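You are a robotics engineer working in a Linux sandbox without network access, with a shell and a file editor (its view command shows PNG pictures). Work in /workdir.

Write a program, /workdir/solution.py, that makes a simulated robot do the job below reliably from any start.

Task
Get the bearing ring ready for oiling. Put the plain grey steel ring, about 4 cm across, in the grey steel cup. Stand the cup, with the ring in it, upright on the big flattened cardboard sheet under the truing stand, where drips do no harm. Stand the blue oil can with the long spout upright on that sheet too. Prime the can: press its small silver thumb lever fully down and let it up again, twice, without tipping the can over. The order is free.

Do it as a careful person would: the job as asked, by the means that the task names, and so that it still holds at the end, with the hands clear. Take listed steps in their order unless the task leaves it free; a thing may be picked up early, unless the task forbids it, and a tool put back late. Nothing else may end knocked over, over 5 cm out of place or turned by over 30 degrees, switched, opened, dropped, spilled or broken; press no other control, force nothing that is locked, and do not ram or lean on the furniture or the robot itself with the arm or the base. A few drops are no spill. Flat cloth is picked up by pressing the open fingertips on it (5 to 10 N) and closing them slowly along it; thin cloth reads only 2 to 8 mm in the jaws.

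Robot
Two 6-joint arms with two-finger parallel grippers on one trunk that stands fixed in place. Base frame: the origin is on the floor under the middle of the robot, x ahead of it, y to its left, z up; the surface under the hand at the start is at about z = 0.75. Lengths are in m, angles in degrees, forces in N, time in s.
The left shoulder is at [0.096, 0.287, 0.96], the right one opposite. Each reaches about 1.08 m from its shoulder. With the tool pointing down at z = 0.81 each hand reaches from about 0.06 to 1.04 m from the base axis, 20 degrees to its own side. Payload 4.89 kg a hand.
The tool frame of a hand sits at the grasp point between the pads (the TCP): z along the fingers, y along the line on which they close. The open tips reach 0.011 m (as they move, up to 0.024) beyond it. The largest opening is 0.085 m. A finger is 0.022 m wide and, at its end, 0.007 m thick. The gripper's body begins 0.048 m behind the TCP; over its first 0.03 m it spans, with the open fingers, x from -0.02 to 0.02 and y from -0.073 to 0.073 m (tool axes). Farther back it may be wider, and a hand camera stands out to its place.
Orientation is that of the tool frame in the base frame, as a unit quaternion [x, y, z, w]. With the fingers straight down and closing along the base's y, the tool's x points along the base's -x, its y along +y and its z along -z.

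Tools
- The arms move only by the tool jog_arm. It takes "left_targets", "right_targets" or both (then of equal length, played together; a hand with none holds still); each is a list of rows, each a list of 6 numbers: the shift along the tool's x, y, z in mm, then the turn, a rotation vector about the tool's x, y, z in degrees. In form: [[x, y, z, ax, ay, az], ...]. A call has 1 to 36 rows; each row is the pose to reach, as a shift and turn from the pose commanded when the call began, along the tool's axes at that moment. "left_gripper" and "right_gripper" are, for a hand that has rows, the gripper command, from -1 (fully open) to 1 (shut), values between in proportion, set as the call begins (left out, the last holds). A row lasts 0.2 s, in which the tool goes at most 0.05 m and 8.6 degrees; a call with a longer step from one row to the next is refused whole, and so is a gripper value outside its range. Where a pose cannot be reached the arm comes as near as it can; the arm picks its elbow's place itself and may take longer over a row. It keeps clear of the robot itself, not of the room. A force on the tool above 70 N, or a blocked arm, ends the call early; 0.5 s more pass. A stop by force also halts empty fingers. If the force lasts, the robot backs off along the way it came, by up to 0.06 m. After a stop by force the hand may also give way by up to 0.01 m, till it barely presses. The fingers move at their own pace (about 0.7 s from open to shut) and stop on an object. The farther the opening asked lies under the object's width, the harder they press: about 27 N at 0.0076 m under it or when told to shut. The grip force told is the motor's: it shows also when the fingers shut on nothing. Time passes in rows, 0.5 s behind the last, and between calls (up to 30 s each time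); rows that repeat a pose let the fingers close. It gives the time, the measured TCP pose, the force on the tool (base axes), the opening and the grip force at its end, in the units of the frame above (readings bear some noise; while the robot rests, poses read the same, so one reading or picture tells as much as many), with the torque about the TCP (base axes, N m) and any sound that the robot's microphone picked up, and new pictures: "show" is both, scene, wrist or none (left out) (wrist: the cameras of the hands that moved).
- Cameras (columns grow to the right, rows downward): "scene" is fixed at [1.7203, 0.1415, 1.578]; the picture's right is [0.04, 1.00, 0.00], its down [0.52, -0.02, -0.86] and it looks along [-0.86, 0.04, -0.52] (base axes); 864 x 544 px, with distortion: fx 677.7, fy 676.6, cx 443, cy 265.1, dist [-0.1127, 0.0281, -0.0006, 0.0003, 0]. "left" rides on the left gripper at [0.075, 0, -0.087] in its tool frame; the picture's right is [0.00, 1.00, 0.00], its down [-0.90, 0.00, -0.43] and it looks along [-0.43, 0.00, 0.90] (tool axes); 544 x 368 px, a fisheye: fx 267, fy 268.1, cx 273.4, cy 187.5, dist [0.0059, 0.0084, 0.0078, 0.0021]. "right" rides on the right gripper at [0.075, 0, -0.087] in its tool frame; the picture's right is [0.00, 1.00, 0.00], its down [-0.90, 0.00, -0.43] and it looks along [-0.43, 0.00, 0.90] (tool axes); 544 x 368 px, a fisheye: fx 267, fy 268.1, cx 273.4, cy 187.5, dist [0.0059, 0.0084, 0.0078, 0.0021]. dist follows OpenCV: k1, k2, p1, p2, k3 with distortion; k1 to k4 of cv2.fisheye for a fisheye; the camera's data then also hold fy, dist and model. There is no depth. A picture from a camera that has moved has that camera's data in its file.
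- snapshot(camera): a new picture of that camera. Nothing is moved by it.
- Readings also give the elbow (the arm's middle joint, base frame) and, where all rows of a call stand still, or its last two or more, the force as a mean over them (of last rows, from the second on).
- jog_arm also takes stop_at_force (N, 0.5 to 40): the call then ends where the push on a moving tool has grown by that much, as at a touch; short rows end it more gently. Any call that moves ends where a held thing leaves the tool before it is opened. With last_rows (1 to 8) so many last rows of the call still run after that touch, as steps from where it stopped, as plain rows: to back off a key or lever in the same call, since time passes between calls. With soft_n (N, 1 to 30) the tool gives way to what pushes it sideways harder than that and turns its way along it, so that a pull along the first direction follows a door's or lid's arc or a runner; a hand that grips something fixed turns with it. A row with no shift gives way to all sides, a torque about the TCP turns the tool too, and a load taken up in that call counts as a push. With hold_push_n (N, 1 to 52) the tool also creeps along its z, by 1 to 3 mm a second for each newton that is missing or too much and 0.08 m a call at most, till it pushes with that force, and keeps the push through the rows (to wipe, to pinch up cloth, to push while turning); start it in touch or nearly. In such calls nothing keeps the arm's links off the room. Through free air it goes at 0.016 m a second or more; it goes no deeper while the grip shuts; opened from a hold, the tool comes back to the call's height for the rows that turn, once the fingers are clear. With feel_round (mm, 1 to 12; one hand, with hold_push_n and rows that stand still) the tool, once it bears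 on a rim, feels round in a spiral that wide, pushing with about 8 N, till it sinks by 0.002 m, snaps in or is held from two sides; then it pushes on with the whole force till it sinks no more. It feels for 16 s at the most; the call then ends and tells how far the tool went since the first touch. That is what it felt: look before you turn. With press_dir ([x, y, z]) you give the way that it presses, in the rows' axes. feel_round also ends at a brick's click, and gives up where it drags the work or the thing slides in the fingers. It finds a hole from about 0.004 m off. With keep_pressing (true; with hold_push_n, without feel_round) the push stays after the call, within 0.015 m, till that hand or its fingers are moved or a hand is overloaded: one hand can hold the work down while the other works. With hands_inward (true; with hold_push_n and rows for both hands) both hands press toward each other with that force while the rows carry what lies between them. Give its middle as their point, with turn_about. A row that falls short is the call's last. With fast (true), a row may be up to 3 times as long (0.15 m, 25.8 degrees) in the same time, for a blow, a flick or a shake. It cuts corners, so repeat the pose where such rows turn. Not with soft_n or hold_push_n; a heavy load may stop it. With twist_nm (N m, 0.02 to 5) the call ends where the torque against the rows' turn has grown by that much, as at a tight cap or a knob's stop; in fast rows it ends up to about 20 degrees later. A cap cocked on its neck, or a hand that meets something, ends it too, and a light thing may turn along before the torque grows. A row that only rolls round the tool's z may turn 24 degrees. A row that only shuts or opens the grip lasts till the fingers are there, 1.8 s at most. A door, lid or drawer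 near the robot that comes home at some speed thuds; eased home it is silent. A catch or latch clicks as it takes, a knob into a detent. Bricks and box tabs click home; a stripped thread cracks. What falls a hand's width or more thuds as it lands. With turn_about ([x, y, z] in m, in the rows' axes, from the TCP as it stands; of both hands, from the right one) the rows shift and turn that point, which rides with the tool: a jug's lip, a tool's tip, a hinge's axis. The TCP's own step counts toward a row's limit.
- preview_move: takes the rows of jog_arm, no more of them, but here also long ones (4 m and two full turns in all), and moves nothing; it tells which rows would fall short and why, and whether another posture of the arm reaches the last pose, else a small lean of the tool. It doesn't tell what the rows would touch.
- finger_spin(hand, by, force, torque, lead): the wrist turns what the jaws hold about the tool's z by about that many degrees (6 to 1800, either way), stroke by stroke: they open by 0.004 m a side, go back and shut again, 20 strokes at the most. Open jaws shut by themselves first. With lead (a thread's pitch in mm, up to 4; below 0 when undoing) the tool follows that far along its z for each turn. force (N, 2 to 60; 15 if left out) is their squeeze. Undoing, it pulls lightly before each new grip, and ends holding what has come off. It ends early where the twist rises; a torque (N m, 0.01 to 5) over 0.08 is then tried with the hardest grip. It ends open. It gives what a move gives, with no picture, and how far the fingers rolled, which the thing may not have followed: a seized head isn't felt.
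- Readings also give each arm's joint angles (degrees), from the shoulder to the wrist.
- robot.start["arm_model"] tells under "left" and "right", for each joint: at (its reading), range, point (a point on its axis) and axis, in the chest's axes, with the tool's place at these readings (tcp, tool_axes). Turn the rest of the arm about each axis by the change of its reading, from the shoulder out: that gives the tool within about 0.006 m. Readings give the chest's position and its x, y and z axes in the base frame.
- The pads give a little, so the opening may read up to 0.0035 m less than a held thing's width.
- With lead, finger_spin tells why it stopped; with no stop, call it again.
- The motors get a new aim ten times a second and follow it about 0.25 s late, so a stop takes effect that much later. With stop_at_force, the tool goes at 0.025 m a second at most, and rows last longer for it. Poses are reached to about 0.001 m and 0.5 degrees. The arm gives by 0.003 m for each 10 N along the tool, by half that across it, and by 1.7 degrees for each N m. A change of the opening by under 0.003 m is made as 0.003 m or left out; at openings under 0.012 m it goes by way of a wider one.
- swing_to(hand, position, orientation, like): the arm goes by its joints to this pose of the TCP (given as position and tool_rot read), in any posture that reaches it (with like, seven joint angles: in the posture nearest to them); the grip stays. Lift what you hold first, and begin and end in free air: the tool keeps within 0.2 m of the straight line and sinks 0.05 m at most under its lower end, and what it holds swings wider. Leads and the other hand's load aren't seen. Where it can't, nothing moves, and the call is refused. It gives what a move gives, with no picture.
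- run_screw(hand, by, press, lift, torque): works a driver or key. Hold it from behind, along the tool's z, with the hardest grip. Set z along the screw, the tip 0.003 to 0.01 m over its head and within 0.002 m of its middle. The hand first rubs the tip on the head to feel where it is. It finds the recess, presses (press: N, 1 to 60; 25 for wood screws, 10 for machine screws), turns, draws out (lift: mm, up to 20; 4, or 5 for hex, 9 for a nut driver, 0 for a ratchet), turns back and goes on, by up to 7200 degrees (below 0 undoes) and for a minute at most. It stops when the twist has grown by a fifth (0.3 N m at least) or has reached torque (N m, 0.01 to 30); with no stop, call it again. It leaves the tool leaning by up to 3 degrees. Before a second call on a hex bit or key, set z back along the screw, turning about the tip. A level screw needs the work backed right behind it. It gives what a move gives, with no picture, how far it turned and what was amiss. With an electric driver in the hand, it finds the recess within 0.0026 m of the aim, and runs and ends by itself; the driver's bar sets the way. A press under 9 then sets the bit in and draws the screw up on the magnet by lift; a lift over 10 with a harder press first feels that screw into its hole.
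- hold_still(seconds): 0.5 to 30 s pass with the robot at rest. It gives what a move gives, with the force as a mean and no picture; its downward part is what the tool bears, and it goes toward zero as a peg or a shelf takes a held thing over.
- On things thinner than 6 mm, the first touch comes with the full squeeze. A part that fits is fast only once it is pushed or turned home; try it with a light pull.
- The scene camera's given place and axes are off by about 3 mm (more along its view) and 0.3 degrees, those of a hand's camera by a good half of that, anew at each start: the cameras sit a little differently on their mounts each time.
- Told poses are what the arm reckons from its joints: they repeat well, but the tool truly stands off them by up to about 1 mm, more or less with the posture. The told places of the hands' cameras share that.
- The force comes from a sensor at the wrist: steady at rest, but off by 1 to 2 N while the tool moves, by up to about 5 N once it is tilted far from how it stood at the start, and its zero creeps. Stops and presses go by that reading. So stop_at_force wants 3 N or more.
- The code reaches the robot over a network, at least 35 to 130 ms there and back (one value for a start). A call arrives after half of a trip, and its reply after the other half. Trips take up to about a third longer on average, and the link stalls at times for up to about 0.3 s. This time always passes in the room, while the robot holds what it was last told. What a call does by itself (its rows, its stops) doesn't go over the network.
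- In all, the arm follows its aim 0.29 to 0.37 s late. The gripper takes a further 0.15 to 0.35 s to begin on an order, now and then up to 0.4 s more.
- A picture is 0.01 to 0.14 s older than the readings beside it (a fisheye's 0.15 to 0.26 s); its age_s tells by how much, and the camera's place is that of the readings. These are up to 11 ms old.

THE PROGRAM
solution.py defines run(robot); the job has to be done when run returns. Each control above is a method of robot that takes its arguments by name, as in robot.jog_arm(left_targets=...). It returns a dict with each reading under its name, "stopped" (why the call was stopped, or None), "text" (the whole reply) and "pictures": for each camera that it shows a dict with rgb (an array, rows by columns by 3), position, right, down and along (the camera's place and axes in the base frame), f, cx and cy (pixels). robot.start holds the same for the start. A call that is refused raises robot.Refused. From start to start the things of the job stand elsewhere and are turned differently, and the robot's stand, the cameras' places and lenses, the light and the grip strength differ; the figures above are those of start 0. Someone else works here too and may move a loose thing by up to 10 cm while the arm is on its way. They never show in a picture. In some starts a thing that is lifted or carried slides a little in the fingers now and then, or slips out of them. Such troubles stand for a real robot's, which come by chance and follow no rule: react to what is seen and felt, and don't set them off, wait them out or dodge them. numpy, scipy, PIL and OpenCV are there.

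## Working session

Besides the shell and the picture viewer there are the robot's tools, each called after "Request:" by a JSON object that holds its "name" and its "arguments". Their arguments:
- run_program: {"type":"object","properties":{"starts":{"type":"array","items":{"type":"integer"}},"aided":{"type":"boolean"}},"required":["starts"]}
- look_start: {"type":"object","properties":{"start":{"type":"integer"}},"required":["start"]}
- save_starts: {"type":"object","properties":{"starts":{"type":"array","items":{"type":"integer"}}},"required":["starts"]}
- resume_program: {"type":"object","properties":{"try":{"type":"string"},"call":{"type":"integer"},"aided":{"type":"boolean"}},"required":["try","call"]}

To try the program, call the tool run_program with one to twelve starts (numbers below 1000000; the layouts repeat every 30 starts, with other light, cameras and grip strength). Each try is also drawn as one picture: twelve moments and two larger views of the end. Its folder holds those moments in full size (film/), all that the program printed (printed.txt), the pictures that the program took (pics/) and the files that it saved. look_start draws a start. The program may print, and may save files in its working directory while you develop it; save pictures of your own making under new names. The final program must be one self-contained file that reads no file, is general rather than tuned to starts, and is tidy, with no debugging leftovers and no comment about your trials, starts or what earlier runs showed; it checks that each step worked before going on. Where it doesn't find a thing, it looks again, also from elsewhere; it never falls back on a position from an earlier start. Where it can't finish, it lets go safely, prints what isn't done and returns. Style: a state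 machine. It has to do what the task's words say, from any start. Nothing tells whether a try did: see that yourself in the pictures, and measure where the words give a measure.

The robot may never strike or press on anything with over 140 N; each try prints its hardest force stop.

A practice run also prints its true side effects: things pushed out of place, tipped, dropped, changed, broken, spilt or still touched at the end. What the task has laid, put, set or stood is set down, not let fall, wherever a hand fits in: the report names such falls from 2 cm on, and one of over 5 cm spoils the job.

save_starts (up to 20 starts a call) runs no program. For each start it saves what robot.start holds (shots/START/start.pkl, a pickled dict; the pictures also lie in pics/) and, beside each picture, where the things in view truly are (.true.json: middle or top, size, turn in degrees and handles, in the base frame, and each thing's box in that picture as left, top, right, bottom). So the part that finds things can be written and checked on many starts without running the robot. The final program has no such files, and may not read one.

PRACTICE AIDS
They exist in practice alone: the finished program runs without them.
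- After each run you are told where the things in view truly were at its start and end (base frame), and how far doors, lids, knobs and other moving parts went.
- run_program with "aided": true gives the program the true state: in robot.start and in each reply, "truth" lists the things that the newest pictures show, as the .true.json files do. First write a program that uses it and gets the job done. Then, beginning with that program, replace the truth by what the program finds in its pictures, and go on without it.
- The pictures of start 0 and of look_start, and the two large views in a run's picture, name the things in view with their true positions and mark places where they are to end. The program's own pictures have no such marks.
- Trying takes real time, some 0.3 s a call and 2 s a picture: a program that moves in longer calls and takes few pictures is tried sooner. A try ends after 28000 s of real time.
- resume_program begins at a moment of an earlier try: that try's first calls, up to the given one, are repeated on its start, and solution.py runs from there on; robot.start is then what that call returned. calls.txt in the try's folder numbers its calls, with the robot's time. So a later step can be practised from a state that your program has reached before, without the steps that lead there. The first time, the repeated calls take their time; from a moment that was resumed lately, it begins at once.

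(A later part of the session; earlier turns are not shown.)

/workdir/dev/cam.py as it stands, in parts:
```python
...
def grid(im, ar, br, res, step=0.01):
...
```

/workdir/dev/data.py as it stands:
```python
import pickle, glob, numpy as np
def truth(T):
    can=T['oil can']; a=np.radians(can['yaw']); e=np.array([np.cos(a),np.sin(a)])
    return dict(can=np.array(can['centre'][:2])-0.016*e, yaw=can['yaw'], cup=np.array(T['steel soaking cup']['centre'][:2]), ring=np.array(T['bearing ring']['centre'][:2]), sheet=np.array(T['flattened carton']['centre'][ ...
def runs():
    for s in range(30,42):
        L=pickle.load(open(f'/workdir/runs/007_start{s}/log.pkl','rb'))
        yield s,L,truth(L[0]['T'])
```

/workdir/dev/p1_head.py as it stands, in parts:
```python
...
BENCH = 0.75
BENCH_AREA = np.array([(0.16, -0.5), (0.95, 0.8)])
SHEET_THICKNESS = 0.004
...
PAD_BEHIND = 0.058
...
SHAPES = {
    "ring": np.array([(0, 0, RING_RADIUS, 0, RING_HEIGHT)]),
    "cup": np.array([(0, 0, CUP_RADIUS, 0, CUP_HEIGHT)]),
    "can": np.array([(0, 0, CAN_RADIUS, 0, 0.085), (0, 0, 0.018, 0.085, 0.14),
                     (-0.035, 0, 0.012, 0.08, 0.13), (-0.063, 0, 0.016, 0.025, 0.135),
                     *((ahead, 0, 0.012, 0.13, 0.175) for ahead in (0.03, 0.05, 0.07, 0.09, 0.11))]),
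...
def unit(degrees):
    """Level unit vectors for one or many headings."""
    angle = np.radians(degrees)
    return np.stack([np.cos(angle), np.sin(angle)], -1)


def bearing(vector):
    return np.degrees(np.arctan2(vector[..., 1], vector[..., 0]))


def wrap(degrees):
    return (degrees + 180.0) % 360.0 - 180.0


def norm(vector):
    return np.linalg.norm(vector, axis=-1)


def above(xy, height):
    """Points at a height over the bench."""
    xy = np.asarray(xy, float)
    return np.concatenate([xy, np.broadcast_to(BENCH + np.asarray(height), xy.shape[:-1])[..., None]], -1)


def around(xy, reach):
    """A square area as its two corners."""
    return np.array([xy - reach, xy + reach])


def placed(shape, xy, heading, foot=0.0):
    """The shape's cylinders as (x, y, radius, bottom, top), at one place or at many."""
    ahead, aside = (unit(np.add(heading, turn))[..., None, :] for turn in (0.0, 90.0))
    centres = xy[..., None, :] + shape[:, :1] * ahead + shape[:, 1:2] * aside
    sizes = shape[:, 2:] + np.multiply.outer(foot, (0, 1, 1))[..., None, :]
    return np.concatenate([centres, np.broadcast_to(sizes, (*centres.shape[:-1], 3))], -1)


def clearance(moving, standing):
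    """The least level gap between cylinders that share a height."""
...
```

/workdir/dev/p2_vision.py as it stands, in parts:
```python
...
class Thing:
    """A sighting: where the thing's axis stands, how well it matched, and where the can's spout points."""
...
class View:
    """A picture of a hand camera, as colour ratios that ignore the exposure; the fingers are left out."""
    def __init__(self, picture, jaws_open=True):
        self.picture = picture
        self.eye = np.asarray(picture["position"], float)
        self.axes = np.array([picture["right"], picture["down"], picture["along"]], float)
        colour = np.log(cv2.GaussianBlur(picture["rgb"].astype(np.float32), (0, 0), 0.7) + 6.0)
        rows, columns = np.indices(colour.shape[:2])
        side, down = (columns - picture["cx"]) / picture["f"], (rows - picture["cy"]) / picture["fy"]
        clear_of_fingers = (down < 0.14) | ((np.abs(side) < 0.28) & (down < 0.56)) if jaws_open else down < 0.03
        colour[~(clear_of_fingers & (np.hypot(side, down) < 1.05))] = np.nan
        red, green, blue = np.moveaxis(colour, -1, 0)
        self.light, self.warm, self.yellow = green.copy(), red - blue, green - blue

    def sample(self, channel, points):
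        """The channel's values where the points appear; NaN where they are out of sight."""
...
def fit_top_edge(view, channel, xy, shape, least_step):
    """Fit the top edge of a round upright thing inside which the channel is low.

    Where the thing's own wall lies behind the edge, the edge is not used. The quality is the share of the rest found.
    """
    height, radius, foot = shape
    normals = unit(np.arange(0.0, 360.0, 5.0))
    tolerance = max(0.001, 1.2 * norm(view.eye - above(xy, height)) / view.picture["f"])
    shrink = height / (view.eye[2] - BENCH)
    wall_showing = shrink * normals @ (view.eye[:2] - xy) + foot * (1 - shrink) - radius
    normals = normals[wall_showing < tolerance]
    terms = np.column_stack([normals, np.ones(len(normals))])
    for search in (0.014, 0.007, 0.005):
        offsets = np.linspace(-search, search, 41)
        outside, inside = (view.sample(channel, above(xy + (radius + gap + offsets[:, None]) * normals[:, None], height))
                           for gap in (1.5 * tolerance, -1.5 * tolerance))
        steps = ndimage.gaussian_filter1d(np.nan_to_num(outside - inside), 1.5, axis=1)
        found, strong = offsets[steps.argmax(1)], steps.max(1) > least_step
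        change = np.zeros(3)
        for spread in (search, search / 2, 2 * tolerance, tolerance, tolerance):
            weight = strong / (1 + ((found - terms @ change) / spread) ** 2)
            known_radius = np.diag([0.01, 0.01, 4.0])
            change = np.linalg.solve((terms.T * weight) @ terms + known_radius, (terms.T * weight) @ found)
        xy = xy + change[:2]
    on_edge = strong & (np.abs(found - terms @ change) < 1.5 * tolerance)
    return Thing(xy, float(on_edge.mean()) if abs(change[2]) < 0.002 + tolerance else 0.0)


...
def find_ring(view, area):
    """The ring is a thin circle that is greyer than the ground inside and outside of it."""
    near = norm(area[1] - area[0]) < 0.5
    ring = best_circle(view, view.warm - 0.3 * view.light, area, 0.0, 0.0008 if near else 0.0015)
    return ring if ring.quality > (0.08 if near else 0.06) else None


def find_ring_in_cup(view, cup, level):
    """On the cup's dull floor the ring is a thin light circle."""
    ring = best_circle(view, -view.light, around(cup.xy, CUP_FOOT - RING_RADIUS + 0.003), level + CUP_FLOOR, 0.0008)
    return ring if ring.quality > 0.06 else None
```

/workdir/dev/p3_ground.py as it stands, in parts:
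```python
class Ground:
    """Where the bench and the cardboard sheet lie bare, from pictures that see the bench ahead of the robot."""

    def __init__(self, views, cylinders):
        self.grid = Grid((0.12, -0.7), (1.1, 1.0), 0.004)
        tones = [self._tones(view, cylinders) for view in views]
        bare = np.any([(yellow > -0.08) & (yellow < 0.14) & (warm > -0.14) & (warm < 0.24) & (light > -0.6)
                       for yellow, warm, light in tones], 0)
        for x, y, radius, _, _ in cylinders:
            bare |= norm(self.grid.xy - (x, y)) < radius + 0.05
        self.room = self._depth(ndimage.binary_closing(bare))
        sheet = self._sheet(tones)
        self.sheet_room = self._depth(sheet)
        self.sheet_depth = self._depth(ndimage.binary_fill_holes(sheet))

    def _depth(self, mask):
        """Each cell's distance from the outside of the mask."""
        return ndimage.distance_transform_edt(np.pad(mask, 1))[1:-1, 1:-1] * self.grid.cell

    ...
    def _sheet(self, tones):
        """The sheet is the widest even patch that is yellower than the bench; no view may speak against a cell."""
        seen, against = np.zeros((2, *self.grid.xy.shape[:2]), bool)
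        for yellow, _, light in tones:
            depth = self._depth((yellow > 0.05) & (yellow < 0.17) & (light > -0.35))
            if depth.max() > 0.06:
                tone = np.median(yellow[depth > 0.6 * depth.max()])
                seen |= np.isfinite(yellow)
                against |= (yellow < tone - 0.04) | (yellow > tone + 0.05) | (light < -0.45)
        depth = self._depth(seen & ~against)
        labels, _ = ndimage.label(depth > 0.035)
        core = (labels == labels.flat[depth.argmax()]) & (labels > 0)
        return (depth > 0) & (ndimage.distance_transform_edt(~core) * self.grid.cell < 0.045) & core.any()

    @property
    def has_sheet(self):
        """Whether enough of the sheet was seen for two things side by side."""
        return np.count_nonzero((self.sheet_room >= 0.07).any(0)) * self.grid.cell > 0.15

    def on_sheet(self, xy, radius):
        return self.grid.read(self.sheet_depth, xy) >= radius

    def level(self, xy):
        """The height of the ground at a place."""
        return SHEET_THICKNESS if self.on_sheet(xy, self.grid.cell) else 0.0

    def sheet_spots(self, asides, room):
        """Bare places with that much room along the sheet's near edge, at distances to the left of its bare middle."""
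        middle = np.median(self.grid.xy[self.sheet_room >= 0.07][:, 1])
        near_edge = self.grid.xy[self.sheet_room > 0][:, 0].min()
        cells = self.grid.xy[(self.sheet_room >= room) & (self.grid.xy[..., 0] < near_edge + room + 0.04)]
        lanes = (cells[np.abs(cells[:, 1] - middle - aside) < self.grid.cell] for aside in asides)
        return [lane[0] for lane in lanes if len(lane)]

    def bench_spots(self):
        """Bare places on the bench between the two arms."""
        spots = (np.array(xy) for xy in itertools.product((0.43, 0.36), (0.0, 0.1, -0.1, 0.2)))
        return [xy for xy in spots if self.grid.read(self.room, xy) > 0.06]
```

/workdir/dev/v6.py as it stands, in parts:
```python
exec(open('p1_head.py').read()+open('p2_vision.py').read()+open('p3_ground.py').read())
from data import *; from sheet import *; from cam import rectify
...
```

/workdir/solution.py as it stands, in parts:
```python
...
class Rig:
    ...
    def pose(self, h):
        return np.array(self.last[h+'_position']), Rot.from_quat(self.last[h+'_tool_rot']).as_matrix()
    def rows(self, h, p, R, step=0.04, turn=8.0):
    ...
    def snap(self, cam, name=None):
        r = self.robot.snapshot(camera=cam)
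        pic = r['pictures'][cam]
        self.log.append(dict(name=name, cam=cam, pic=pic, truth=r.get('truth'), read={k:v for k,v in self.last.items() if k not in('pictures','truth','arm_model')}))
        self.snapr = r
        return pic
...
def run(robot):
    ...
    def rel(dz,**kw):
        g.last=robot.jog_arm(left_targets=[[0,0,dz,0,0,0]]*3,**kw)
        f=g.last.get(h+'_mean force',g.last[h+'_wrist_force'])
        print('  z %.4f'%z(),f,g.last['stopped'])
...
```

View /workdir/view/a.png

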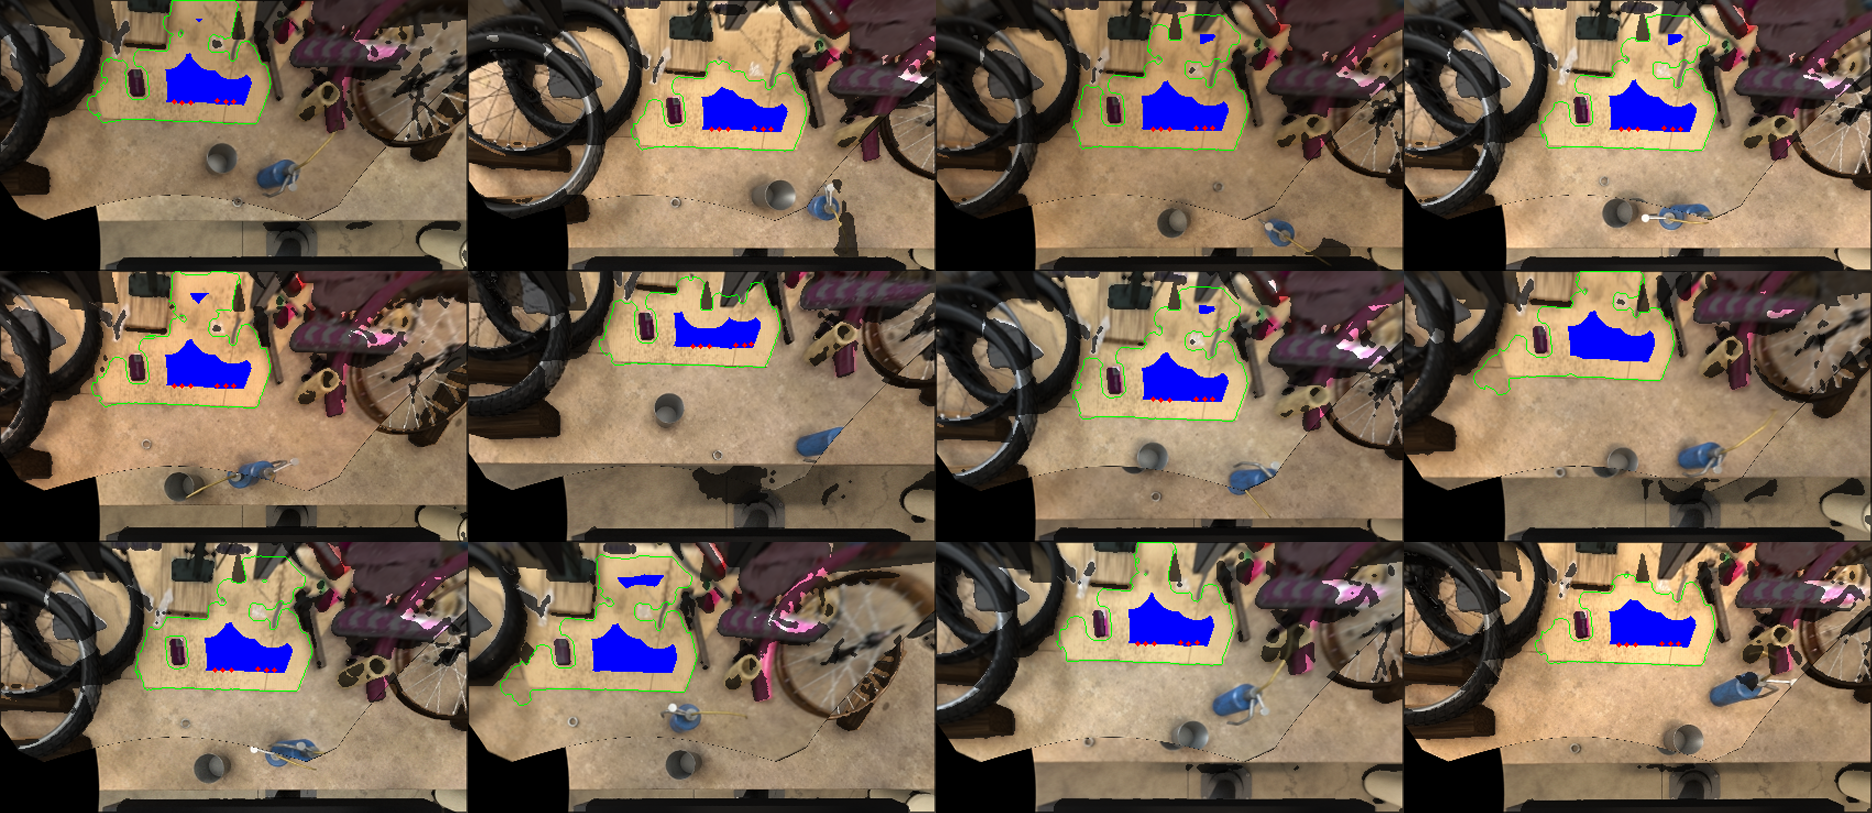

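```bash
cd /workdir/dev; python - <<'E'
s=open('p3_ground.py').read()
s=s.replace('''        labels, _ = ndimage.label(depth > 0.035)
        core = (labels == labels.flat[depth.argmax()]) & (labels > 0)
        return (depth > 0) & (ndimage.distance_transform_edt(~core) * self.grid.cell < 0.045) & core.any()
''','''        labels, _ = ndimage.label(depth > 0.055)
        core = (labels == labels.flat[depth.argmax()]) & (labels > 0)
        return (depth > 0) & (ndimage.distance_transform_edt(~core) * self.grid.cell < 0.08) & core.any()
''')
s=s.replace('''        self.sheet_depth = self._depth(ndimage.binary_fill_holes(sheet))
''','''        self.sheet_depth = self._depth(ndimage.binary_fill_holes(sheet))
        roomy = self.grid.xy[self.sheet_room >= 0.07]
        self.front = roomy[:, 0].min(initial=np.inf)
        self.strip = roomy[roomy[:, 0] < self.front + 0.03]
''')
old=s[s.index('    @property\n    def has_sheet'):s.index('    def on_sheet')]
s=s.replace(old,'''    @property
    def has_sheet(self):
        """Whether the strip along the sheet's near edge is long enough for two things side by side."""
        return len(self.strip) > 0 and np.ptp(self.strip[:, 1]) > 0.17

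''')
old=s[s.index('    def sheet_spots'):s.index('    def bench_spots')]
s=s.replace(old,'''    def sheet_spots(self, asides, room):
        """The nearest places on the strip that have that much room, at distances to the left of its middle."""
        cells = self.strip[self.grid.read(self.sheet_room, self.strip) >= room]
        lanes = (cells[np.abs(cells[:, 1] - self.strip[:, 1].mean() - aside) < self.grid.cell] for aside in asides)
        return [lane[0] for lane in lanes if len(lane)]

''')
open('p3_ground.py','w').write(s)
s=open('p2_vision.py').read()
s=s.replace('''    Where the thing's own wall lies behind the edge, the edge is not used. The quality is the share of the rest found.
''','''    The edge is used where it is in sight and the thing's own wall does not lie behind it.
    The quality is the share of that part which was found.
''')
s=s.replace('''    normals = normals[wall_showing < tolerance]
''','''    in_sight = np.isfinite(view.sample(channel, above(xy + (radius + 0.004) * normals, height)))
    normals = normals[in_sight & (wall_showing < tolerance)]
    if len(normals) < 24:
        return Thing(xy, 0.0)
''')
open('p2_vision.py','w').write(s)
E
cat > p4_move.py <<'E'
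# ---------------------------------------------------------------- moving
# A pose is (x, y, height, yaw, tilt, lean). At zero angles the fingers point down and the camera is on the robot's side.

FINGERS_DOWN = Rotation.from_euler("y", 180.0, degrees=True)
WIDEST = 0.085
HOVER = 0.23
TOUCH_FORCE = 4.0
# The longest shift and turn in one row.
BRISK, LADEN, FEELING = (0.035, 7.0), (0.01, 4.0), (0.003, 2.0)


def upright(xy, height, yaw=0.0):
    return np.array([*xy, height, yaw, 0.0, 0.0])


def at_height(pose, height):
    return np.array([*pose[:2], height, *pose[3:]])


def orientation(poses):
    return Rotation.from_euler("ZYX", poses[..., 3:], degrees=True) * FINGERS_DOWN


def steps_between(start, end, length, pace):
    """Evenly spaced points after the start up to the end, as many as the pace asks for."""
    count = max(1, math.ceil(length / pace[0]), math.ceil(norm(end[3:] - start[3:]) / pace[1]))
    return np.linspace(start, end, count + 1)[1:]


class Arm:
    """One arm with its gripper and its camera."""
    WRIST_OFFSET, ROWS_PER_CALL = 0.133, 20

    def __init__(self, robot, side):
        self.robot, self.side, self.reply = robot, side, robot.start
        self.sign = 1.0 if side == "left" else -1.0
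        self.base = np.add(robot.start["chest position"], robot.start["arm_model"][side]["point"][0])[:2]
        self.parking = upright((0.36, 0.29 * self.sign), 0.67)

    def read(self, name):
        return self.reply[f"{self.side}_{name}"]

    @property
    def pose(self):
        angles = (Rotation.from_quat(self.read("tool_rot")) * FINGERS_DOWN.inv()).as_euler("ZYX", degrees=True)
        return np.array([*np.subtract(self.read("position"), (0.0, 0.0, BENCH)), *angles])

    def is_at(self, pose):
        here = self.pose
        return norm(here[:3] - pose[:3]) < 0.008 and norm(wrap(here[3:] - pose[3:])) < 3.0

    def facing(self, xy):
        """The yaw at which the wrist is in the middle of its range."""
        out = xy - self.base
        return bearing(out) + self.sign * np.degrees(np.arcsin(np.minimum(self.WRIST_OFFSET / norm(out), 1.0)))

    def unwound(self, pose):
        """The same pose, with its yaw counted the way that the wrist can turn."""
        facing = self.facing(pose[:2])
        return np.array([*pose[:3], facing + wrap(pose[3] - facing), *pose[4:]])

    def slack(self, poses):
        """How far inside the arm's reach unwound poses lie; a degree of the wrist counts as 2 mm."""
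        radius = np.sqrt(np.maximum(norm(poses[..., :2] - self.base) ** 2 - self.WRIST_OFFSET ** 2, 0.0))
        stretch = np.hypot(radius - 0.1, poses[..., 2] + 0.032)
        wrist = np.abs(poses[..., 3] - self.facing(poses[..., :2]))
        return np.minimum.reduce([radius - 0.21, 0.812 - stretch, (168.0 - wrist) * 0.002])

    def way_to(self, pose, pace):
        """The poses that lead there, swinging round the arm's base."""
        ends = np.array([self.unwound(self.pose), self.unwound(pose)])
        out = ends[:, :2] - self.base
        ends[:, 0], ends[:, 1] = norm(out), bearing(out)
        length = norm((ends[1, :3] - ends[0, :3]) * (1.0, math.radians(ends[:, 0].max()), 1.0))
        way = steps_between(*ends, length, pace)
        way[:, :2] = self.base + way[:, :1] * unit(way[:, 1])
        return way

    def rows(self, poses):
        to_tool = orientation(self.pose).inv()
        shifts = to_tool.apply(poses[:, :3] - self.pose[:3]) * 1000.0
        return np.hstack([shifts, (to_tool * orientation(poses)).as_rotvec(degrees=True)]).tolist()

    def jog(self, rows, **options):
        self.reply = self.robot.jog_arm(**{f"{self.side}_targets": rows}, **options)
        return not self.reply["stopped"]

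    def follow(self, poses, **options):
        """Go through the poses and come to rest. False if the arm was stopped or fell short."""
        for first in range(0, len(poses), self.ROWS_PER_CALL):
            part = poses[first:first + self.ROWS_PER_CALL]
            if not (self.jog(self.rows(np.vstack([part, part[-1], part[-1]])), **options) and self.is_at(part[-1])):
                return False
        return True

    def move(self, pose, pace=BRISK):
        return self.follow(self.way_to(pose, pace))

    def feel(self, pose):
        """Move slowly and stop at a touch. True if the way was free."""
        return self.follow(self.way_to(pose, FEELING), stop_at_force=TOUCH_FORCE)

    def rise(self):
        """Go straight up till the fingers clear everything that stands on the bench."""
        return self.pose[2] > HOVER - 0.005 or self.move(at_height(self.pose, HOVER), (0.02, BRISK[1]))

    def travel(self, pose):
        """Go over the things to a pose at or above the hovering height."""
        return self.rise() and self.move(pose)

    def park(self):
        return self.is_at(self.parking) or self.travel(self.parking)

    def can_follow(self, poses):
        """Whether the robot reckons that the arm can travel to the first pose and go through the others."""
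        way = np.vstack([self.way_to(poses[0], (0.2, 45.0)), poses[1:]])
        return "fall short" not in self.robot.preview_move(**{f"{self.side}_targets": self.rows(way)})["text"]

    def set_opening(self, opening):
        self.jog([[0.0] * 6] * 5, **{f"{self.side}_gripper": 1.0 - 2.0 * opening / WIDEST})

    def push(self, depth):
        """Shift the aim along the fingers, however far the tool lags behind it, and tell the upward force then."""
        count = math.ceil(abs(depth) / 0.004)
        self.jog([[0.0, 0.0, 1000.0 * depth * min(row / count, 1.0), 0.0, 0.0, 0.0] for row in range(1, count + 3)])
        return self.reply.get(f"{self.side}_mean force", self.read("wrist_force"))[2]

    def look(self):
        return View(self.robot.snapshot(camera=self.side)["pictures"][self.side], self.read("width") > 0.08)


# ---------------------------------------------------------------- planning

@dataclass(frozen=True)
class Grip:
    """How a thing is taken from above and carried; heights are those of the TCP."""
    height: float           # while the thing stands on the bench
    look_from: float        # for the last look before taking it
    carry_at: float
    opening: float          # on the way down
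    release: float          # opening that lets go
    holds: tuple            # least and greatest width read with the thing in the jaws
    twists: tuple           # yaws of the hand that will do, from the thing's heading
    aside: float = 0.0      # of the TCP from the thing's axis
    lean: float = 0.0

    def pose(self, xy, yaw, height):
        """The hand's poses for one or many places of the thing's axis."""
        rest = np.stack(np.broadcast_arrays(height, yaw, 0.0, self.lean), -1)
        return np.concatenate([xy + self.aside * unit(yaw + 90.0), rest], -1)

    def hand(self):
        """The fingers, their links, the body, the wrist and the camera as cylinders about the TCP."""
        half = self.opening / 2
        pairs = ((half + 0.007, 0.013, -0.024), (half + 0.018, 0.02, 0.012), (0.05, 0.025, 0.045))
        return np.array([(0, side * aside, radius, bottom, 1) for aside, radius, bottom in pairs for side in (-1, 1)]
                        + [(0, 0, 0.055, 0.075, 1), (-0.075, 0, 0.035, 0.065, 1)])


ANY_YAW = tuple(range(-180, 180, 20))
GRIPS = {
    # Round the neck, with the camera on the lever's side.
    "can": Grip(0.111, 0.205, 0.131, 0.06, 0.07, (0.028, 0.039), (0, -8, 8, -16, 16)),
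    # Across the outside, with the very fingertips, high enough to pass the cup's rim.
    "ring": Grip(0.024, 0.10, 0.10, 0.055, 0.042, (0.027, 0.038), ANY_YAW),
    # By the wall, leaning as the wall does.
    "cup": Grip(0.056, 0.16, 0.076, 0.036, 0.03, (0.001, 0.013), ANY_YAW, aside=0.046, lean=-7.0),
}


@dataclass(frozen=True)
class Plan:
    """Which arm takes a thing, at what yaw from the thing's heading, and where it brings it."""
    arm: Arm
    twist: float
    goal: np.ndarray

    @property
    def goal_yaw(self):
        """Near the sheet the camera has to stay on the robot's side, away from the truing stand."""
        return float(np.clip(self.twist, -20.0, 20.0))


class Planner:
    """Finds a grip and a low way round the other things for one thing."""
    LEAST_GAP, EASY_GAP = 0.008, 0.045

    def __init__(self, name, thing, obstacles, ground):
        self.shape, self.grip = SHAPES[name], GRIPS[name]
        self.thing, self.obstacles, self.ground = thing, obstacles, ground

    def pick(self, plan, height=None):
        """The pose in which the hand takes the thing, or the same at another height."""
        height = self.grip.height + self.ground.level(self.thing.xy) if height is None else height
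        return plan.arm.unwound(self.grip.pose(self.thing.xy, self.thing.heading + plan.twist, height))

    def place(self, plan, height):
        return plan.arm.unwound(self.grip.pose(plan.goal, plan.goal_yaw, height))

    def judge(self, plan, poses):
        """For poses of the laden hand: the gap to the other things, and how ill each pose suits; inf if it can't be."""
        xy, height, yaw = poses[..., :2], poses[..., 2], poses[..., 3]
        axis = xy - self.grip.aside * unit(yaw + 90.0)
        load = placed(self.shape, axis, yaw - plan.twist, height - self.grip.height)
        hand = placed(self.grip.hand(), xy, yaw, height)
        gap = clearance(np.concatenate([load, hand], -2), self.obstacles)
        slack = plan.arm.slack(poses)
        cramped = sum(np.maximum(parts[..., 2] + 0.01 - self.ground.grid.read(self.ground.room, parts[..., :2]), 0.0)
                      .max(-1) for parts in (load, hand))
        cost = 2 * np.maximum(self.EASY_GAP - gap, 0.0) + np.maximum(0.04 - slack, 0.0) + 0.5 * cramped
        return gap, np.where((slack > 0) & (xy[..., 0] < self.ground.front + 0.05), cost, np.inf)

    def plans(self, arms, goals):
        """The plans whose two ends are free and in reach, the best first; earlier arms and goals are preferred."""
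        ranked = []
        for (a, arm), twist, (g, goal) in itertools.product(enumerate(arms), self.grip.twists, enumerate(goals)):
            plan = Plan(arm, twist, goal)
            ends = np.array([self.pick(plan), self.place(plan, self.grip.carry_at)])
            gap, cost = self.judge(plan, ends)
            turn = abs(ends[1, 3] - ends[0, 3]) + 2 * abs(plan.goal_yaw)
            if gap.min() > self.LEAST_GAP and np.isfinite(cost).all():
                ranked.append((cost.sum() + 0.0001 * turn + 0.01 * a + 0.008 * g, plan))
        return [plan for _, plan in sorted(ranked, key=lambda entry: entry[0])]

    def route(self, plan):
        """The best carry in two straight legs that never go toward the bench's edge, as poses; None if none is free."""
        start, end = self.pick(plan, self.grip.carry_at), self.place(plan, self.grip.carry_at)
        shifts = np.arange(-0.25, 0.26, 0.05)
        corners = np.array([(start + end) / 2 + (x, y, 0, share * (end[3] - start[3]), 0, 0)
                            for x, y, share in itertools.product(shifts, shifts, (0.0, -0.5, 0.5))])
        corners = corners[corners[:, 0] > min(start[0], end[0]) - 0.005]
        gap, cost = self.judge(plan, np.concatenate([np.linspace(start, corners, 20), np.linspace(corners, end, 20)]))
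        length = norm(corners[:, :2] - start[:2]) + norm(corners[:, :2] - end[:2])
        total = np.where(gap.min(0) > 0.5 * self.LEAST_GAP, length + 10 * cost.mean(0) + 3 * cost.max(0), np.inf)
        if not np.isfinite(total.min()):
            return None
        points = (start, corners[total.argmin()], end)
        return np.vstack([steps_between(a, b, norm(b[:2] - a[:2]), LADEN) for a, b in zip(points, points[1:])])

    def is_workable(self, plan):
        """Whether there is a route, and the robot reckons that the arm can go all the way."""
        route = self.route(plan)
        if route is None:
            return False
        samples = route[np.linspace(0, len(route) - 1, 12).astype(int)]
        return plan.arm.can_follow(np.array([self.pick(plan, HOVER), self.pick(plan), *samples,
                                             self.place(plan, self.grip.height), self.place(plan, HOVER)]))


E
cat > p5_job.py <<'E'
# ---------------------------------------------------------------- the job

class State(Enum):
    CHOOSE = auto()
    SURVEY = auto()
    PLAN = auto()
    AIM = auto()
    GRASP = auto()
    CARRY = auto()
    ALIGN = auto()
    SET_DOWN = auto()
    LET_GO = auto()
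    CHECK = auto()
    AIM_AT_LEVER = auto()
    PRESS = auto()
    INSPECT = auto()
    FINISH = auto()
    END = auto()


STEPS = {
    "can": "stand the oil can on the sheet",
    "prime": "press the oil can's lever twice",
    "ring": "put the ring in the cup",
    "cup": "stand the cup on the sheet",
}
PRESSES = 2
MOST_SETBACKS = 8
# Rounds of places to look from, as (arm, x, y, height, tilt); each new survey takes the next round.
VANTAGES = (
    (("right", 0.45, -0.10, 0.40, -20), ("right", 0.42, -0.10, 0.40, 12),
     ("left", 0.45, 0.36, 0.40, -20), ("left", 0.42, 0.36, 0.40, 12)),
    (("right", 0.42, -0.25, 0.36, 5), ("right", 0.42, 0.02, 0.36, 5),
     ("left", 0.42, 0.25, 0.36, 5), ("left", 0.42, 0.50, 0.36, 5)),
    (("right", 0.50, -0.15, 0.45, -10), ("right", 0.36, 0.10, 0.32, 10),
     ("left", 0.50, 0.10, 0.45, -10), ("left", 0.50, 0.45, 0.45, -10)),
)
# Heights of the TCP with the shut fingers on the lever's pad, and the greatest force that the lever is given.
LEVER_CLEAR, LEVER_UP, LEVER_DOWN, LEVER_FORCE = 0.165, 0.153, 0.1355, 62.0
# Height of the TCP at which the finger links meet the cup's rim, with the ring close over the cup's floor.
RING_IN_CUP = 0.039


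class Job:
    """The state machine: each state is the method of that name, which returns the next state."""

    def __init__(self, robot):
        self.robot = robot
        self.arms = {side: Arm(robot, side) for side in ("left", "right")}
        self.arm = self.arms["left"]
        self.things, self.ground, self.overviews = {}, None, []
        self.vantages = itertools.cycle(VANTAGES)
        self.step, self.chosen, self.holding = "can", None, False
        self.presses, self.inspected = 0, False
        self.setbacks, self.postponed = Counter(), Counter()

    def run(self):
        state = State.SURVEY
        while state is not State.END:
            try:
                state = getattr(self, state.name.lower())()
            except self.robot.Refused as refusal:
                self.setback(f"the robot refused a call ({refusal})")
                state = State.END if state is State.FINISH else State.FINISH
        for step in self.undone():
            print("Not done:", STEPS[step])
        if not self.undone():
            print("The ring is in the cup, the cup and the oil can stand on the sheet, and the can is primed.")

    # ---- what is known

    def stands_on_sheet(self, name):
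        return (name in self.things and self.ground is not None
                and self.ground.on_sheet(self.things[name].xy, SHAPES[name][0, 2] + 0.005))

    def ring_is_in_cup(self):
        return {"ring", "cup"} <= set(self.things) and norm(self.things["ring"].xy - self.things["cup"].xy) < 0.035

    def undone(self):
        done = {"can": self.stands_on_sheet("can"), "prime": self.presses >= PRESSES,
                "ring": self.ring_is_in_cup(), "cup": self.stands_on_sheet("cup")}
        return [step for step in STEPS if not done[step]]

    def cylinders(self, names):
        return np.vstack([np.empty((0, 5))] + [placed(SHAPES[name], thing.xy, thing.heading)
                                               for name, thing in self.things.items() if name in names])

    def planner(self):
        others = set(SHAPES) - {self.step} - ({"ring"} if self.step == "cup" and self.ring_is_in_cup() else set())
        return Planner(self.step, self.things[self.step], self.cylinders(others), self.ground)

    def find(self, name, view, area):
        if name != "ring":
            return (find_can if name == "can" else find_cup)(view, area)
        cup = self.things.get("cup")
        return (cup and find_ring_in_cup(view, cup, self.ground.level(cup.xy))) or find_ring(view, area)

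    def observe(self, name, xy):
        """Look for the thing about a place and note where it is; a ring in the cup is noted along with the cup."""
        view, had_ring = self.arm.look(), self.ring_is_in_cup()
        thing = self.find(name, view, around(xy, 0.14))
        self.note(name, thing)
        if name == "cup" and thing and not self.holding:
            ring = find_ring_in_cup(view, thing, self.ground.level(thing.xy))
            if ring or had_ring:
                self.note("ring", ring)
        return thing

    def note(self, name, thing):
        if thing:
            self.things[name] = thing
        else:
            self.things.pop(name, None)

    def setback(self, reason):
        print(f"While trying to {STEPS[self.step]}: {reason}.")
        self.setbacks[self.step] += 1

    def use(self, arm):
        """Work with this arm, the other one being out of the way."""
        self.arm = arm
        for other in self.arms.values():
            if other is not arm:
                other.park()

    def has_hold(self):
        least, most = GRIPS[self.step].holds
        return least < self.arm.read("width") < most

    def look_down_on(self, name, xy, yaw=0.0):
        """Hover over a place with open fingers and look for the thing there."""
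        self.arm.travel(upright(xy, HOVER, yaw))
        return self.observe(name, xy)

    # ---- states

    def choose(self):
        """Take up the first step that is still open, after a survey if something that it needs is missing."""
        steps = [step for step in self.undone() if self.setbacks[step] < MOST_SETBACKS]
        steps = [step for step in steps if step != "prime" or self.stands_on_sheet("can")]
        if not steps:
            return State.FINISH if self.inspected or self.undone() else State.INSPECT
        self.step, self.inspected = min(steps, key=self.postponed.__getitem__), False
        missing = {"can", "cup", "ring" if self.step == "ring" else "can"} - set(self.things)
        if missing or self.ground is None:
            self.setback("looking again for the " + " and the ".join(sorted(missing) or ["sheet"]))
            return State.SURVEY
        return State.AIM_AT_LEVER if self.step == "prime" else State.PLAN

    def survey(self):
        """Look over the bench from several places for whatever is missing."""
        views = []
        for side, x, y, height, tilt in next(self.vantages):
            self.use(self.arms[side])
            self.arm.travel(np.array([x, y, height, 0.0, tilt, 0.0]))
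            views.append(self.arm.look())
        for name, find in (("can", find_can), ("cup", find_cup), ("ring", find_ring)):
            if name not in self.things:
                sightings = [(find(view, BENCH_AREA), view.eye[:2]) for view in views]
                ranked = [(thing.quality / (1 + norm(thing.xy - eye)), thing) for thing, eye in sightings if thing]
                self.note(name, max(ranked, key=lambda entry: entry[0], default=(0, None))[1])
        if self.ground is None:
            ground = Ground(views, self.cylinders(SHAPES))
            self.ground = ground if ground.has_sheet else None
        if self.ground and "cup" in self.things and "ring" not in self.things:
            self.look_into_cup()
        return State.CHOOSE

    def look_into_cup(self):
        xy = self.things["cup"].xy
        self.use(max(self.arms.values(), key=lambda arm: arm.slack(arm.unwound(upright(xy, HOVER)))))
        return self.look_down_on("cup", xy)

    def plan(self):
        """Choose arm, grip and goal. Where no arm can do it all, one brings the thing to where the other reaches."""
        planner = self.planner()
        goals = {"can": lambda: self.ground.sheet_spots((-0.08, -0.05, -0.11), 0.08),
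                 "cup": lambda: self.ground.sheet_spots((0.08, 0.11, 0.05), 0.07),
                 "ring": lambda: [self.things["cup"].xy]}[self.step]()
        relays = [xy for xy in self.ground.bench_spots() if norm(xy - planner.thing.xy) > 0.12]
        arms = sorted(self.arms.values(), key=lambda arm: arm is not self.arm)
        for places in (goals, relays):
            for plan in planner.plans(arms, places)[:40]:
                self.use(plan.arm)
                if planner.is_workable(plan):
                    self.chosen = plan
                    return State.AIM
        self.setback("there is no free way")
        self.postponed[self.step] += 1
        return State.CHOOSE

    def aim(self):
        """Come down over the thing, making sure on the way that it is where it was seen."""
        for height in (HOVER, GRIPS[self.step].look_from):
            before = self.things[self.step]
            pose = self.planner().pick(self.chosen, height)
            if not (self.arm.travel(pose) if height == HOVER else self.arm.move(pose)):
                self.setback("the arm did not get over it")
                return State.CHOOSE
            thing = self.observe(self.step, before.xy)
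            if not thing or norm(thing.xy - before.xy) > 0.015 or abs(wrap(thing.heading - before.heading)) > 6.0:
                self.setback("it is not where it was seen before")
                return State.CHOOSE
        return State.GRASP

    def grasp(self):
        """Feel the way down, shut the fingers and check their width."""
        arm, grip, pick = self.arm, GRIPS[self.step], self.planner().pick(self.chosen)
        arm.set_opening(grip.opening)
        arrived = arm.move(at_height(pick, grip.look_from))
        if arrived and self.step == "ring":
            # The fingertips reach farther as they shut, so their height is taken from a touch on the ground.
            arrived = not arm.feel(at_height(pick, pick[2] - 0.012)) and arm.pose[2] < pick[2]
            arrived = arrived and arm.move(at_height(pick, arm.pose[2] + 0.0045), FEELING)
        elif arrived:
            arrived = arm.feel(pick)
        if not arrived:
            self.setback("the fingers met something on the way down")
            return State.LET_GO
        arm.set_opening(0.0)
        if not self.has_hold():
            self.setback("the fingers did not get hold of it")
            return State.LET_GO
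        self.holding = True
        return State.CARRY

    def carry(self):
        """Lift the thing no more than needed and bring it over its goal."""
        planner = self.planner()
        route = planner.route(self.chosen)
        lifted = route is not None and self.arm.move(planner.pick(self.chosen, planner.grip.carry_at), LADEN)
        arrived = lifted and self.has_hold() and self.arm.follow(route)
        if not self.has_hold():
            self.setback("it slipped out of the fingers")
            return State.LET_GO
        if not arrived:
            self.setback("the carry was cut short")
        into_cup = self.step == "ring" and norm(self.arm.pose[:2] - self.things["cup"].xy) < 0.07
        return State.ALIGN if into_cup else State.SET_DOWN

    def align(self):
        """Look at the cup with the ring in hand and bring the ring over its middle; failing that, bring it back."""
        arm, height, yaw = self.arm, GRIPS["ring"].carry_at, self.chosen.goal_yaw
        expected, cup = self.things["cup"].xy, None
        for ahead in (0.04, -0.04, 0.12):
            pose = upright(expected + ahead * unit(yaw), height, yaw)
            if not cup and pose[0] < self.ground.front + 0.05 and arm.move(pose, LADEN):
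                cup = self.observe("cup", expected)
        if cup and norm(cup.xy - expected) > 0.015 and self.setbacks["ring"] < MOST_SETBACKS:
            self.setback("the cup is not where it was seen before")
            return State.ALIGN
        if not (cup and arm.move(upright(cup.xy, height, yaw), LADEN)) and self.has_hold():
            self.setback("the cup is out of sight or out of reach")
            arm.move(self.planner().pick(self.chosen, height), LADEN)
        if not self.has_hold():
            self.setback("it slipped out of the fingers")
            return State.LET_GO
        return State.SET_DOWN

    def set_down(self):
        """Lower the thing till it, or the hand on the cup's rim, is felt to bear."""
        arm, grip, start = self.arm, GRIPS[self.step], self.arm.pose
        arm.feel(at_height(start, grip.height - 0.008))
        if self.step == "ring" and self.has_hold():
            if arm.pose[2] > RING_IN_CUP + 0.016 and "cup" in self.things and self.setbacks["ring"] < MOST_SETBACKS:
                self.setback("the hand did not go into the cup")
                arm.move(start, LADEN)
                return State.ALIGN
            arm.move(at_height(arm.pose, arm.pose[2] + 0.0015), FEELING)
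        return State.LET_GO

    def let_go(self):
        """Open the fingers where they are and draw them straight up."""
        self.arm.set_opening(GRIPS[self.step].release)
        self.holding = False
        self.arm.rise()
        self.arm.set_opening(WIDEST)
        return State.CHECK

    def check(self):
        """See where the thing is now."""
        pose = self.arm.pose
        xy = pose[:2] - GRIPS[self.step].aside * unit(pose[3] + 90.0)
        self.note(self.step, None)
        if self.step == "ring" and "cup" in self.things and norm(xy - self.things["cup"].xy) < 0.07:
            self.look_down_on("cup", xy, pose[3])
        if self.step not in self.things:
            self.look_down_on(self.step, xy, pose[3])
        if self.step in self.undone():
            self.setbacks[self.step] += 0.5
        return State.CHOOSE

    def aim_at_lever(self):
        """Look at the can from close above and bring the shut fingers over the lever's pad."""
        before = self.things["can"]
        pose = upright(before.xy, HOVER, before.heading)
        self.use(max(self.arms.values(), key=lambda arm: arm.slack(arm.unwound(pose)) + 0.2 * (arm is self.arm)))
        can = self.look_down_on("can", before.xy, before.heading)
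        if not can or norm(can.xy - before.xy) > 0.025 or not self.stands_on_sheet("can"):
            self.setback("the can is not where it was seen before")
            return State.CHOOSE
        over_pad = upright(can.xy - PAD_BEHIND * unit(can.heading), HOVER, can.heading)
        self.arm.set_opening(0.0)
        if self.arm.move(over_pad) and self.arm.feel(at_height(over_pad, LEVER_CLEAR + SHEET_THICKNESS)):
            return State.PRESS
        self.setback("the fingers did not get to the lever")
        self.arm.rise()
        self.arm.set_opening(WIDEST)
        return State.CHOOSE

    def press(self):
        """Push the lever down in small steps till it stands against its stop, then let it up."""
        arm, step, pushed, at_stop = self.arm, 0.003, 0.0, False
        unloaded = arm.push(step)
        while not at_stop:
            before = arm.pose[2]
            force, pushed = arm.push(step) - unloaded, pushed + step
            height = arm.pose[2] - SHEET_THICKNESS
            print("   lever %.4f %.1f" % (height, force))
            at_stop = height < LEVER_DOWN + 0.006 and before - arm.pose[2] < 0.3 * step
            if force > LEVER_FORCE or height < LEVER_DOWN - 0.007 or pushed > 0.07 or arm.reply["stopped"]:
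                break
        while pushed > 0:
            force, pushed = arm.push(-step) - unloaded, pushed - step
            print("   lever up %.4f %.1f" % (arm.pose[2] - SHEET_THICKNESS, force))
        arm.rise()
        arm.set_opening(WIDEST)
        if at_stop:
            self.presses += 1
        else:
            self.setback("the lever's stop was not felt")
        return State.CHOOSE

    def inspect(self):
        """A last look at the can and at the cup with the ring."""
        can = self.things["can"]
        self.look_down_on("can", can.xy)
        self.look_into_cup()
        self.inspected = True
        return State.CHOOSE

    def finish(self):
        """Put down whatever is still held and take both hands away."""
        if self.holding:
            self.arm.feel(at_height(self.arm.pose, GRIPS[self.step].height - 0.008))
            self.let_go()
        for arm in self.arms.values():
            arm.park()
        return State.END


def run(robot):
    Job(robot).run()
E
cat > dbg.py <<'E'


# ---- development trace
def _trace():
    def wrapped(name):
        f = getattr(Job, name)
        def g(self):
            r = f(self)
            th = ' '.join('%s(%.3f %.3f q%.2f%s)' % (k, *t.xy, t.quality, ' h%.0f' % t.heading if k == 'can' else '') for k, t in self.things.items())
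            print('[%5.0f] %-9s %-5s %s w%.4f %s | %s' % (self.arm.reply['t'], name, self.step, self.arm.side[0], self.arm.read('width'), np.round(self.arm.pose[:4], 4).tolist(), th))
            return r
        setattr(Job, name, g)
    for s in State:
        if s is not State.END and s is not State.CHOOSE: wrapped(s.name.lower())
    jog = Arm.jog
    def j(self, rows, **o):
        r = jog(self, rows, **o)
        s = self.reply['stopped']
        if (s and 'as much as was asked' not in s) or 'out of reach' in self.reply['text']: print('   STOP', s, self.reply['text'][:200] if not s else '')
        if 'sound' in self.reply['text'] or 'heard' in self.reply['text']: print('   SOUND', [l for l in self.reply['text'].split('\n') if 'sound' in l or 'heard' in l])
        return r
    Arm.jog = j
    cf = Arm.can_follow
    def c(self, poses):
        r = cf(self, poses)
        if not r: print('   preview refused', self.side, np.round(poses[1], 3).tolist())
        return r
    Arm.can_follow = c
_trace()
E
cat > build.sh <<'E'
#!/bin/sh
cd /workdir/dev; cat p1_head.py p2_vision.py p3_ground.py p4_move.py p5_job.py $1 > ../solution.py; python -m pyflakes ../solution.py 2>/dev/null; python -c "exec(open('../solution.py').read())"; wc -l ../solution.py
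E
chmod +x build.sh; ./build.sh dbg.py; python v6.py | head -20
```

```text
955 ../solution.py
30 True [[-0.202, -0.232], [-0.202, -0.2], [-0.202, -0.26], [-0.206, -0.072], [-0.206, -0.04], [-0.202, -0.1]] 0.6
31 True [[-0.202, -0.23], [-0.202, -0.198], [-0.202, -0.258], [-0.202, -0.07], [-0.202, -0.038], [-0.202, -0.098]] 0.6
32 True [[-0.198, -0.222], [-0.198, -0.194], [-0.198, -0.254], [-0.202, -0.062], [-0.202, -0.034], [-0.202, -0.094]] 0.6
33 True [[-0.202, -0.226], [-0.202, -0.198], [-0.202, -0.258], [-0.202, -0.066], [-0.202, -0.038], [-0.202, -0.098]] 0.6
34 True [[-0.2, -0.232], [-0.2, -0.2], [-0.2, -0.256], [-0.2, -0.072], [-0.2, -0.04], [-0.2, -0.1]] 0.6
35 True [[-0.202, -0.223], [-0.202, -0.195], [-0.202, -0.255], [-0.206, -0.063], [-0.206, -0.035], [-0.206, -0.095]] 0.6
36 True [[-0.198, -0.226], [-0.198, -0.198], [-0.198, -0.258], [-0.202, -0.066], [-0.198, -0.038], [-0.202, -0.098]] 0.5
37 True [[-0.2, -0.244], [-0.2, -0.212], [-0.184, -0.268], [-0.2, -0.084], [-0.2, -0.052], [-0.2, -0.112]] 0.6
38 True [[-0.198, -0.226], [-0.194, -0.194], [-0.198, -0.254], [-0.198, -0.066], [-0.198, -0.034], [-0.198, -0.094]] 0.6
39 True [[-0.198, -0.23], [-0.198, -0.198], [-0.198, -0.258], [-0.202, -0.07], [-0.198, -0.038], [-0.202, -0.098]] 0.6
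40 True [[-0.198, -0.229], [-0.202, -0.197], [-0.198, -0.257], [-0.202, -0.069], [-0.202, -0.037], [-0.202, -0.097]] 0.6
41 True [[-0.202, -0.223], [-0.202, -0.195], [-0.206, -0.255], [-0.206, -0.063], [-0.206, -0.035], [-0.206, -0.095]] 0.6
0 Thing(xy=array([0.50033015, 0.21121444]), quality=1.0, heading=0.0) Thing(xy=array([0.48193015, 0.19921444]), quality=-0.04870319366455078, heading=0.0)
1 None None
4 Thing(xy=array([0.5068086 , 0.21213919]), quality=1.0, heading=0.0) Thing(xy=array([0.5076086 , 0.21293919]), quality=0.35243627429008484, heading=0.0)
5 Thing(xy=array([0.50629645, 0.21114525]), quality=1.0, heading=0.0) Thing(xy=array([0.50709645, 0.21194525]), quality=0.30105260014533997, heading=0.0)
8 Thing(xy=array([0.73129167, 0.32360247]), quality=1.0, heading=0.0) Thing(xy=array([0.73209167, 0.32360247]), quality=0.4014892578125, heading=0.0)
10 Thing(xy=array([0.73117144, 0.3259351 ]), quality=1.0, heading=0.0) Thing(xy=array([0.73197144, 0.3267351 ]), quality=0.5189623236656189, heading=0.0)
30 empty [-0.073, -0.056]
31 empty [-0.059, -0.02]
```

```bash
cd /workdir/dev; sed -i 's/(-0.08, -0.05, -0.11), 0.08/(-0.06, -0.03, -0.09), 0.08/; s/(0.08, 0.11, 0.05), 0.07/(0.10, 0.12, 0.07), 0.07/' p5_job.py; ./build.sh dbg.py
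```

```text
955 ../solution.py
```

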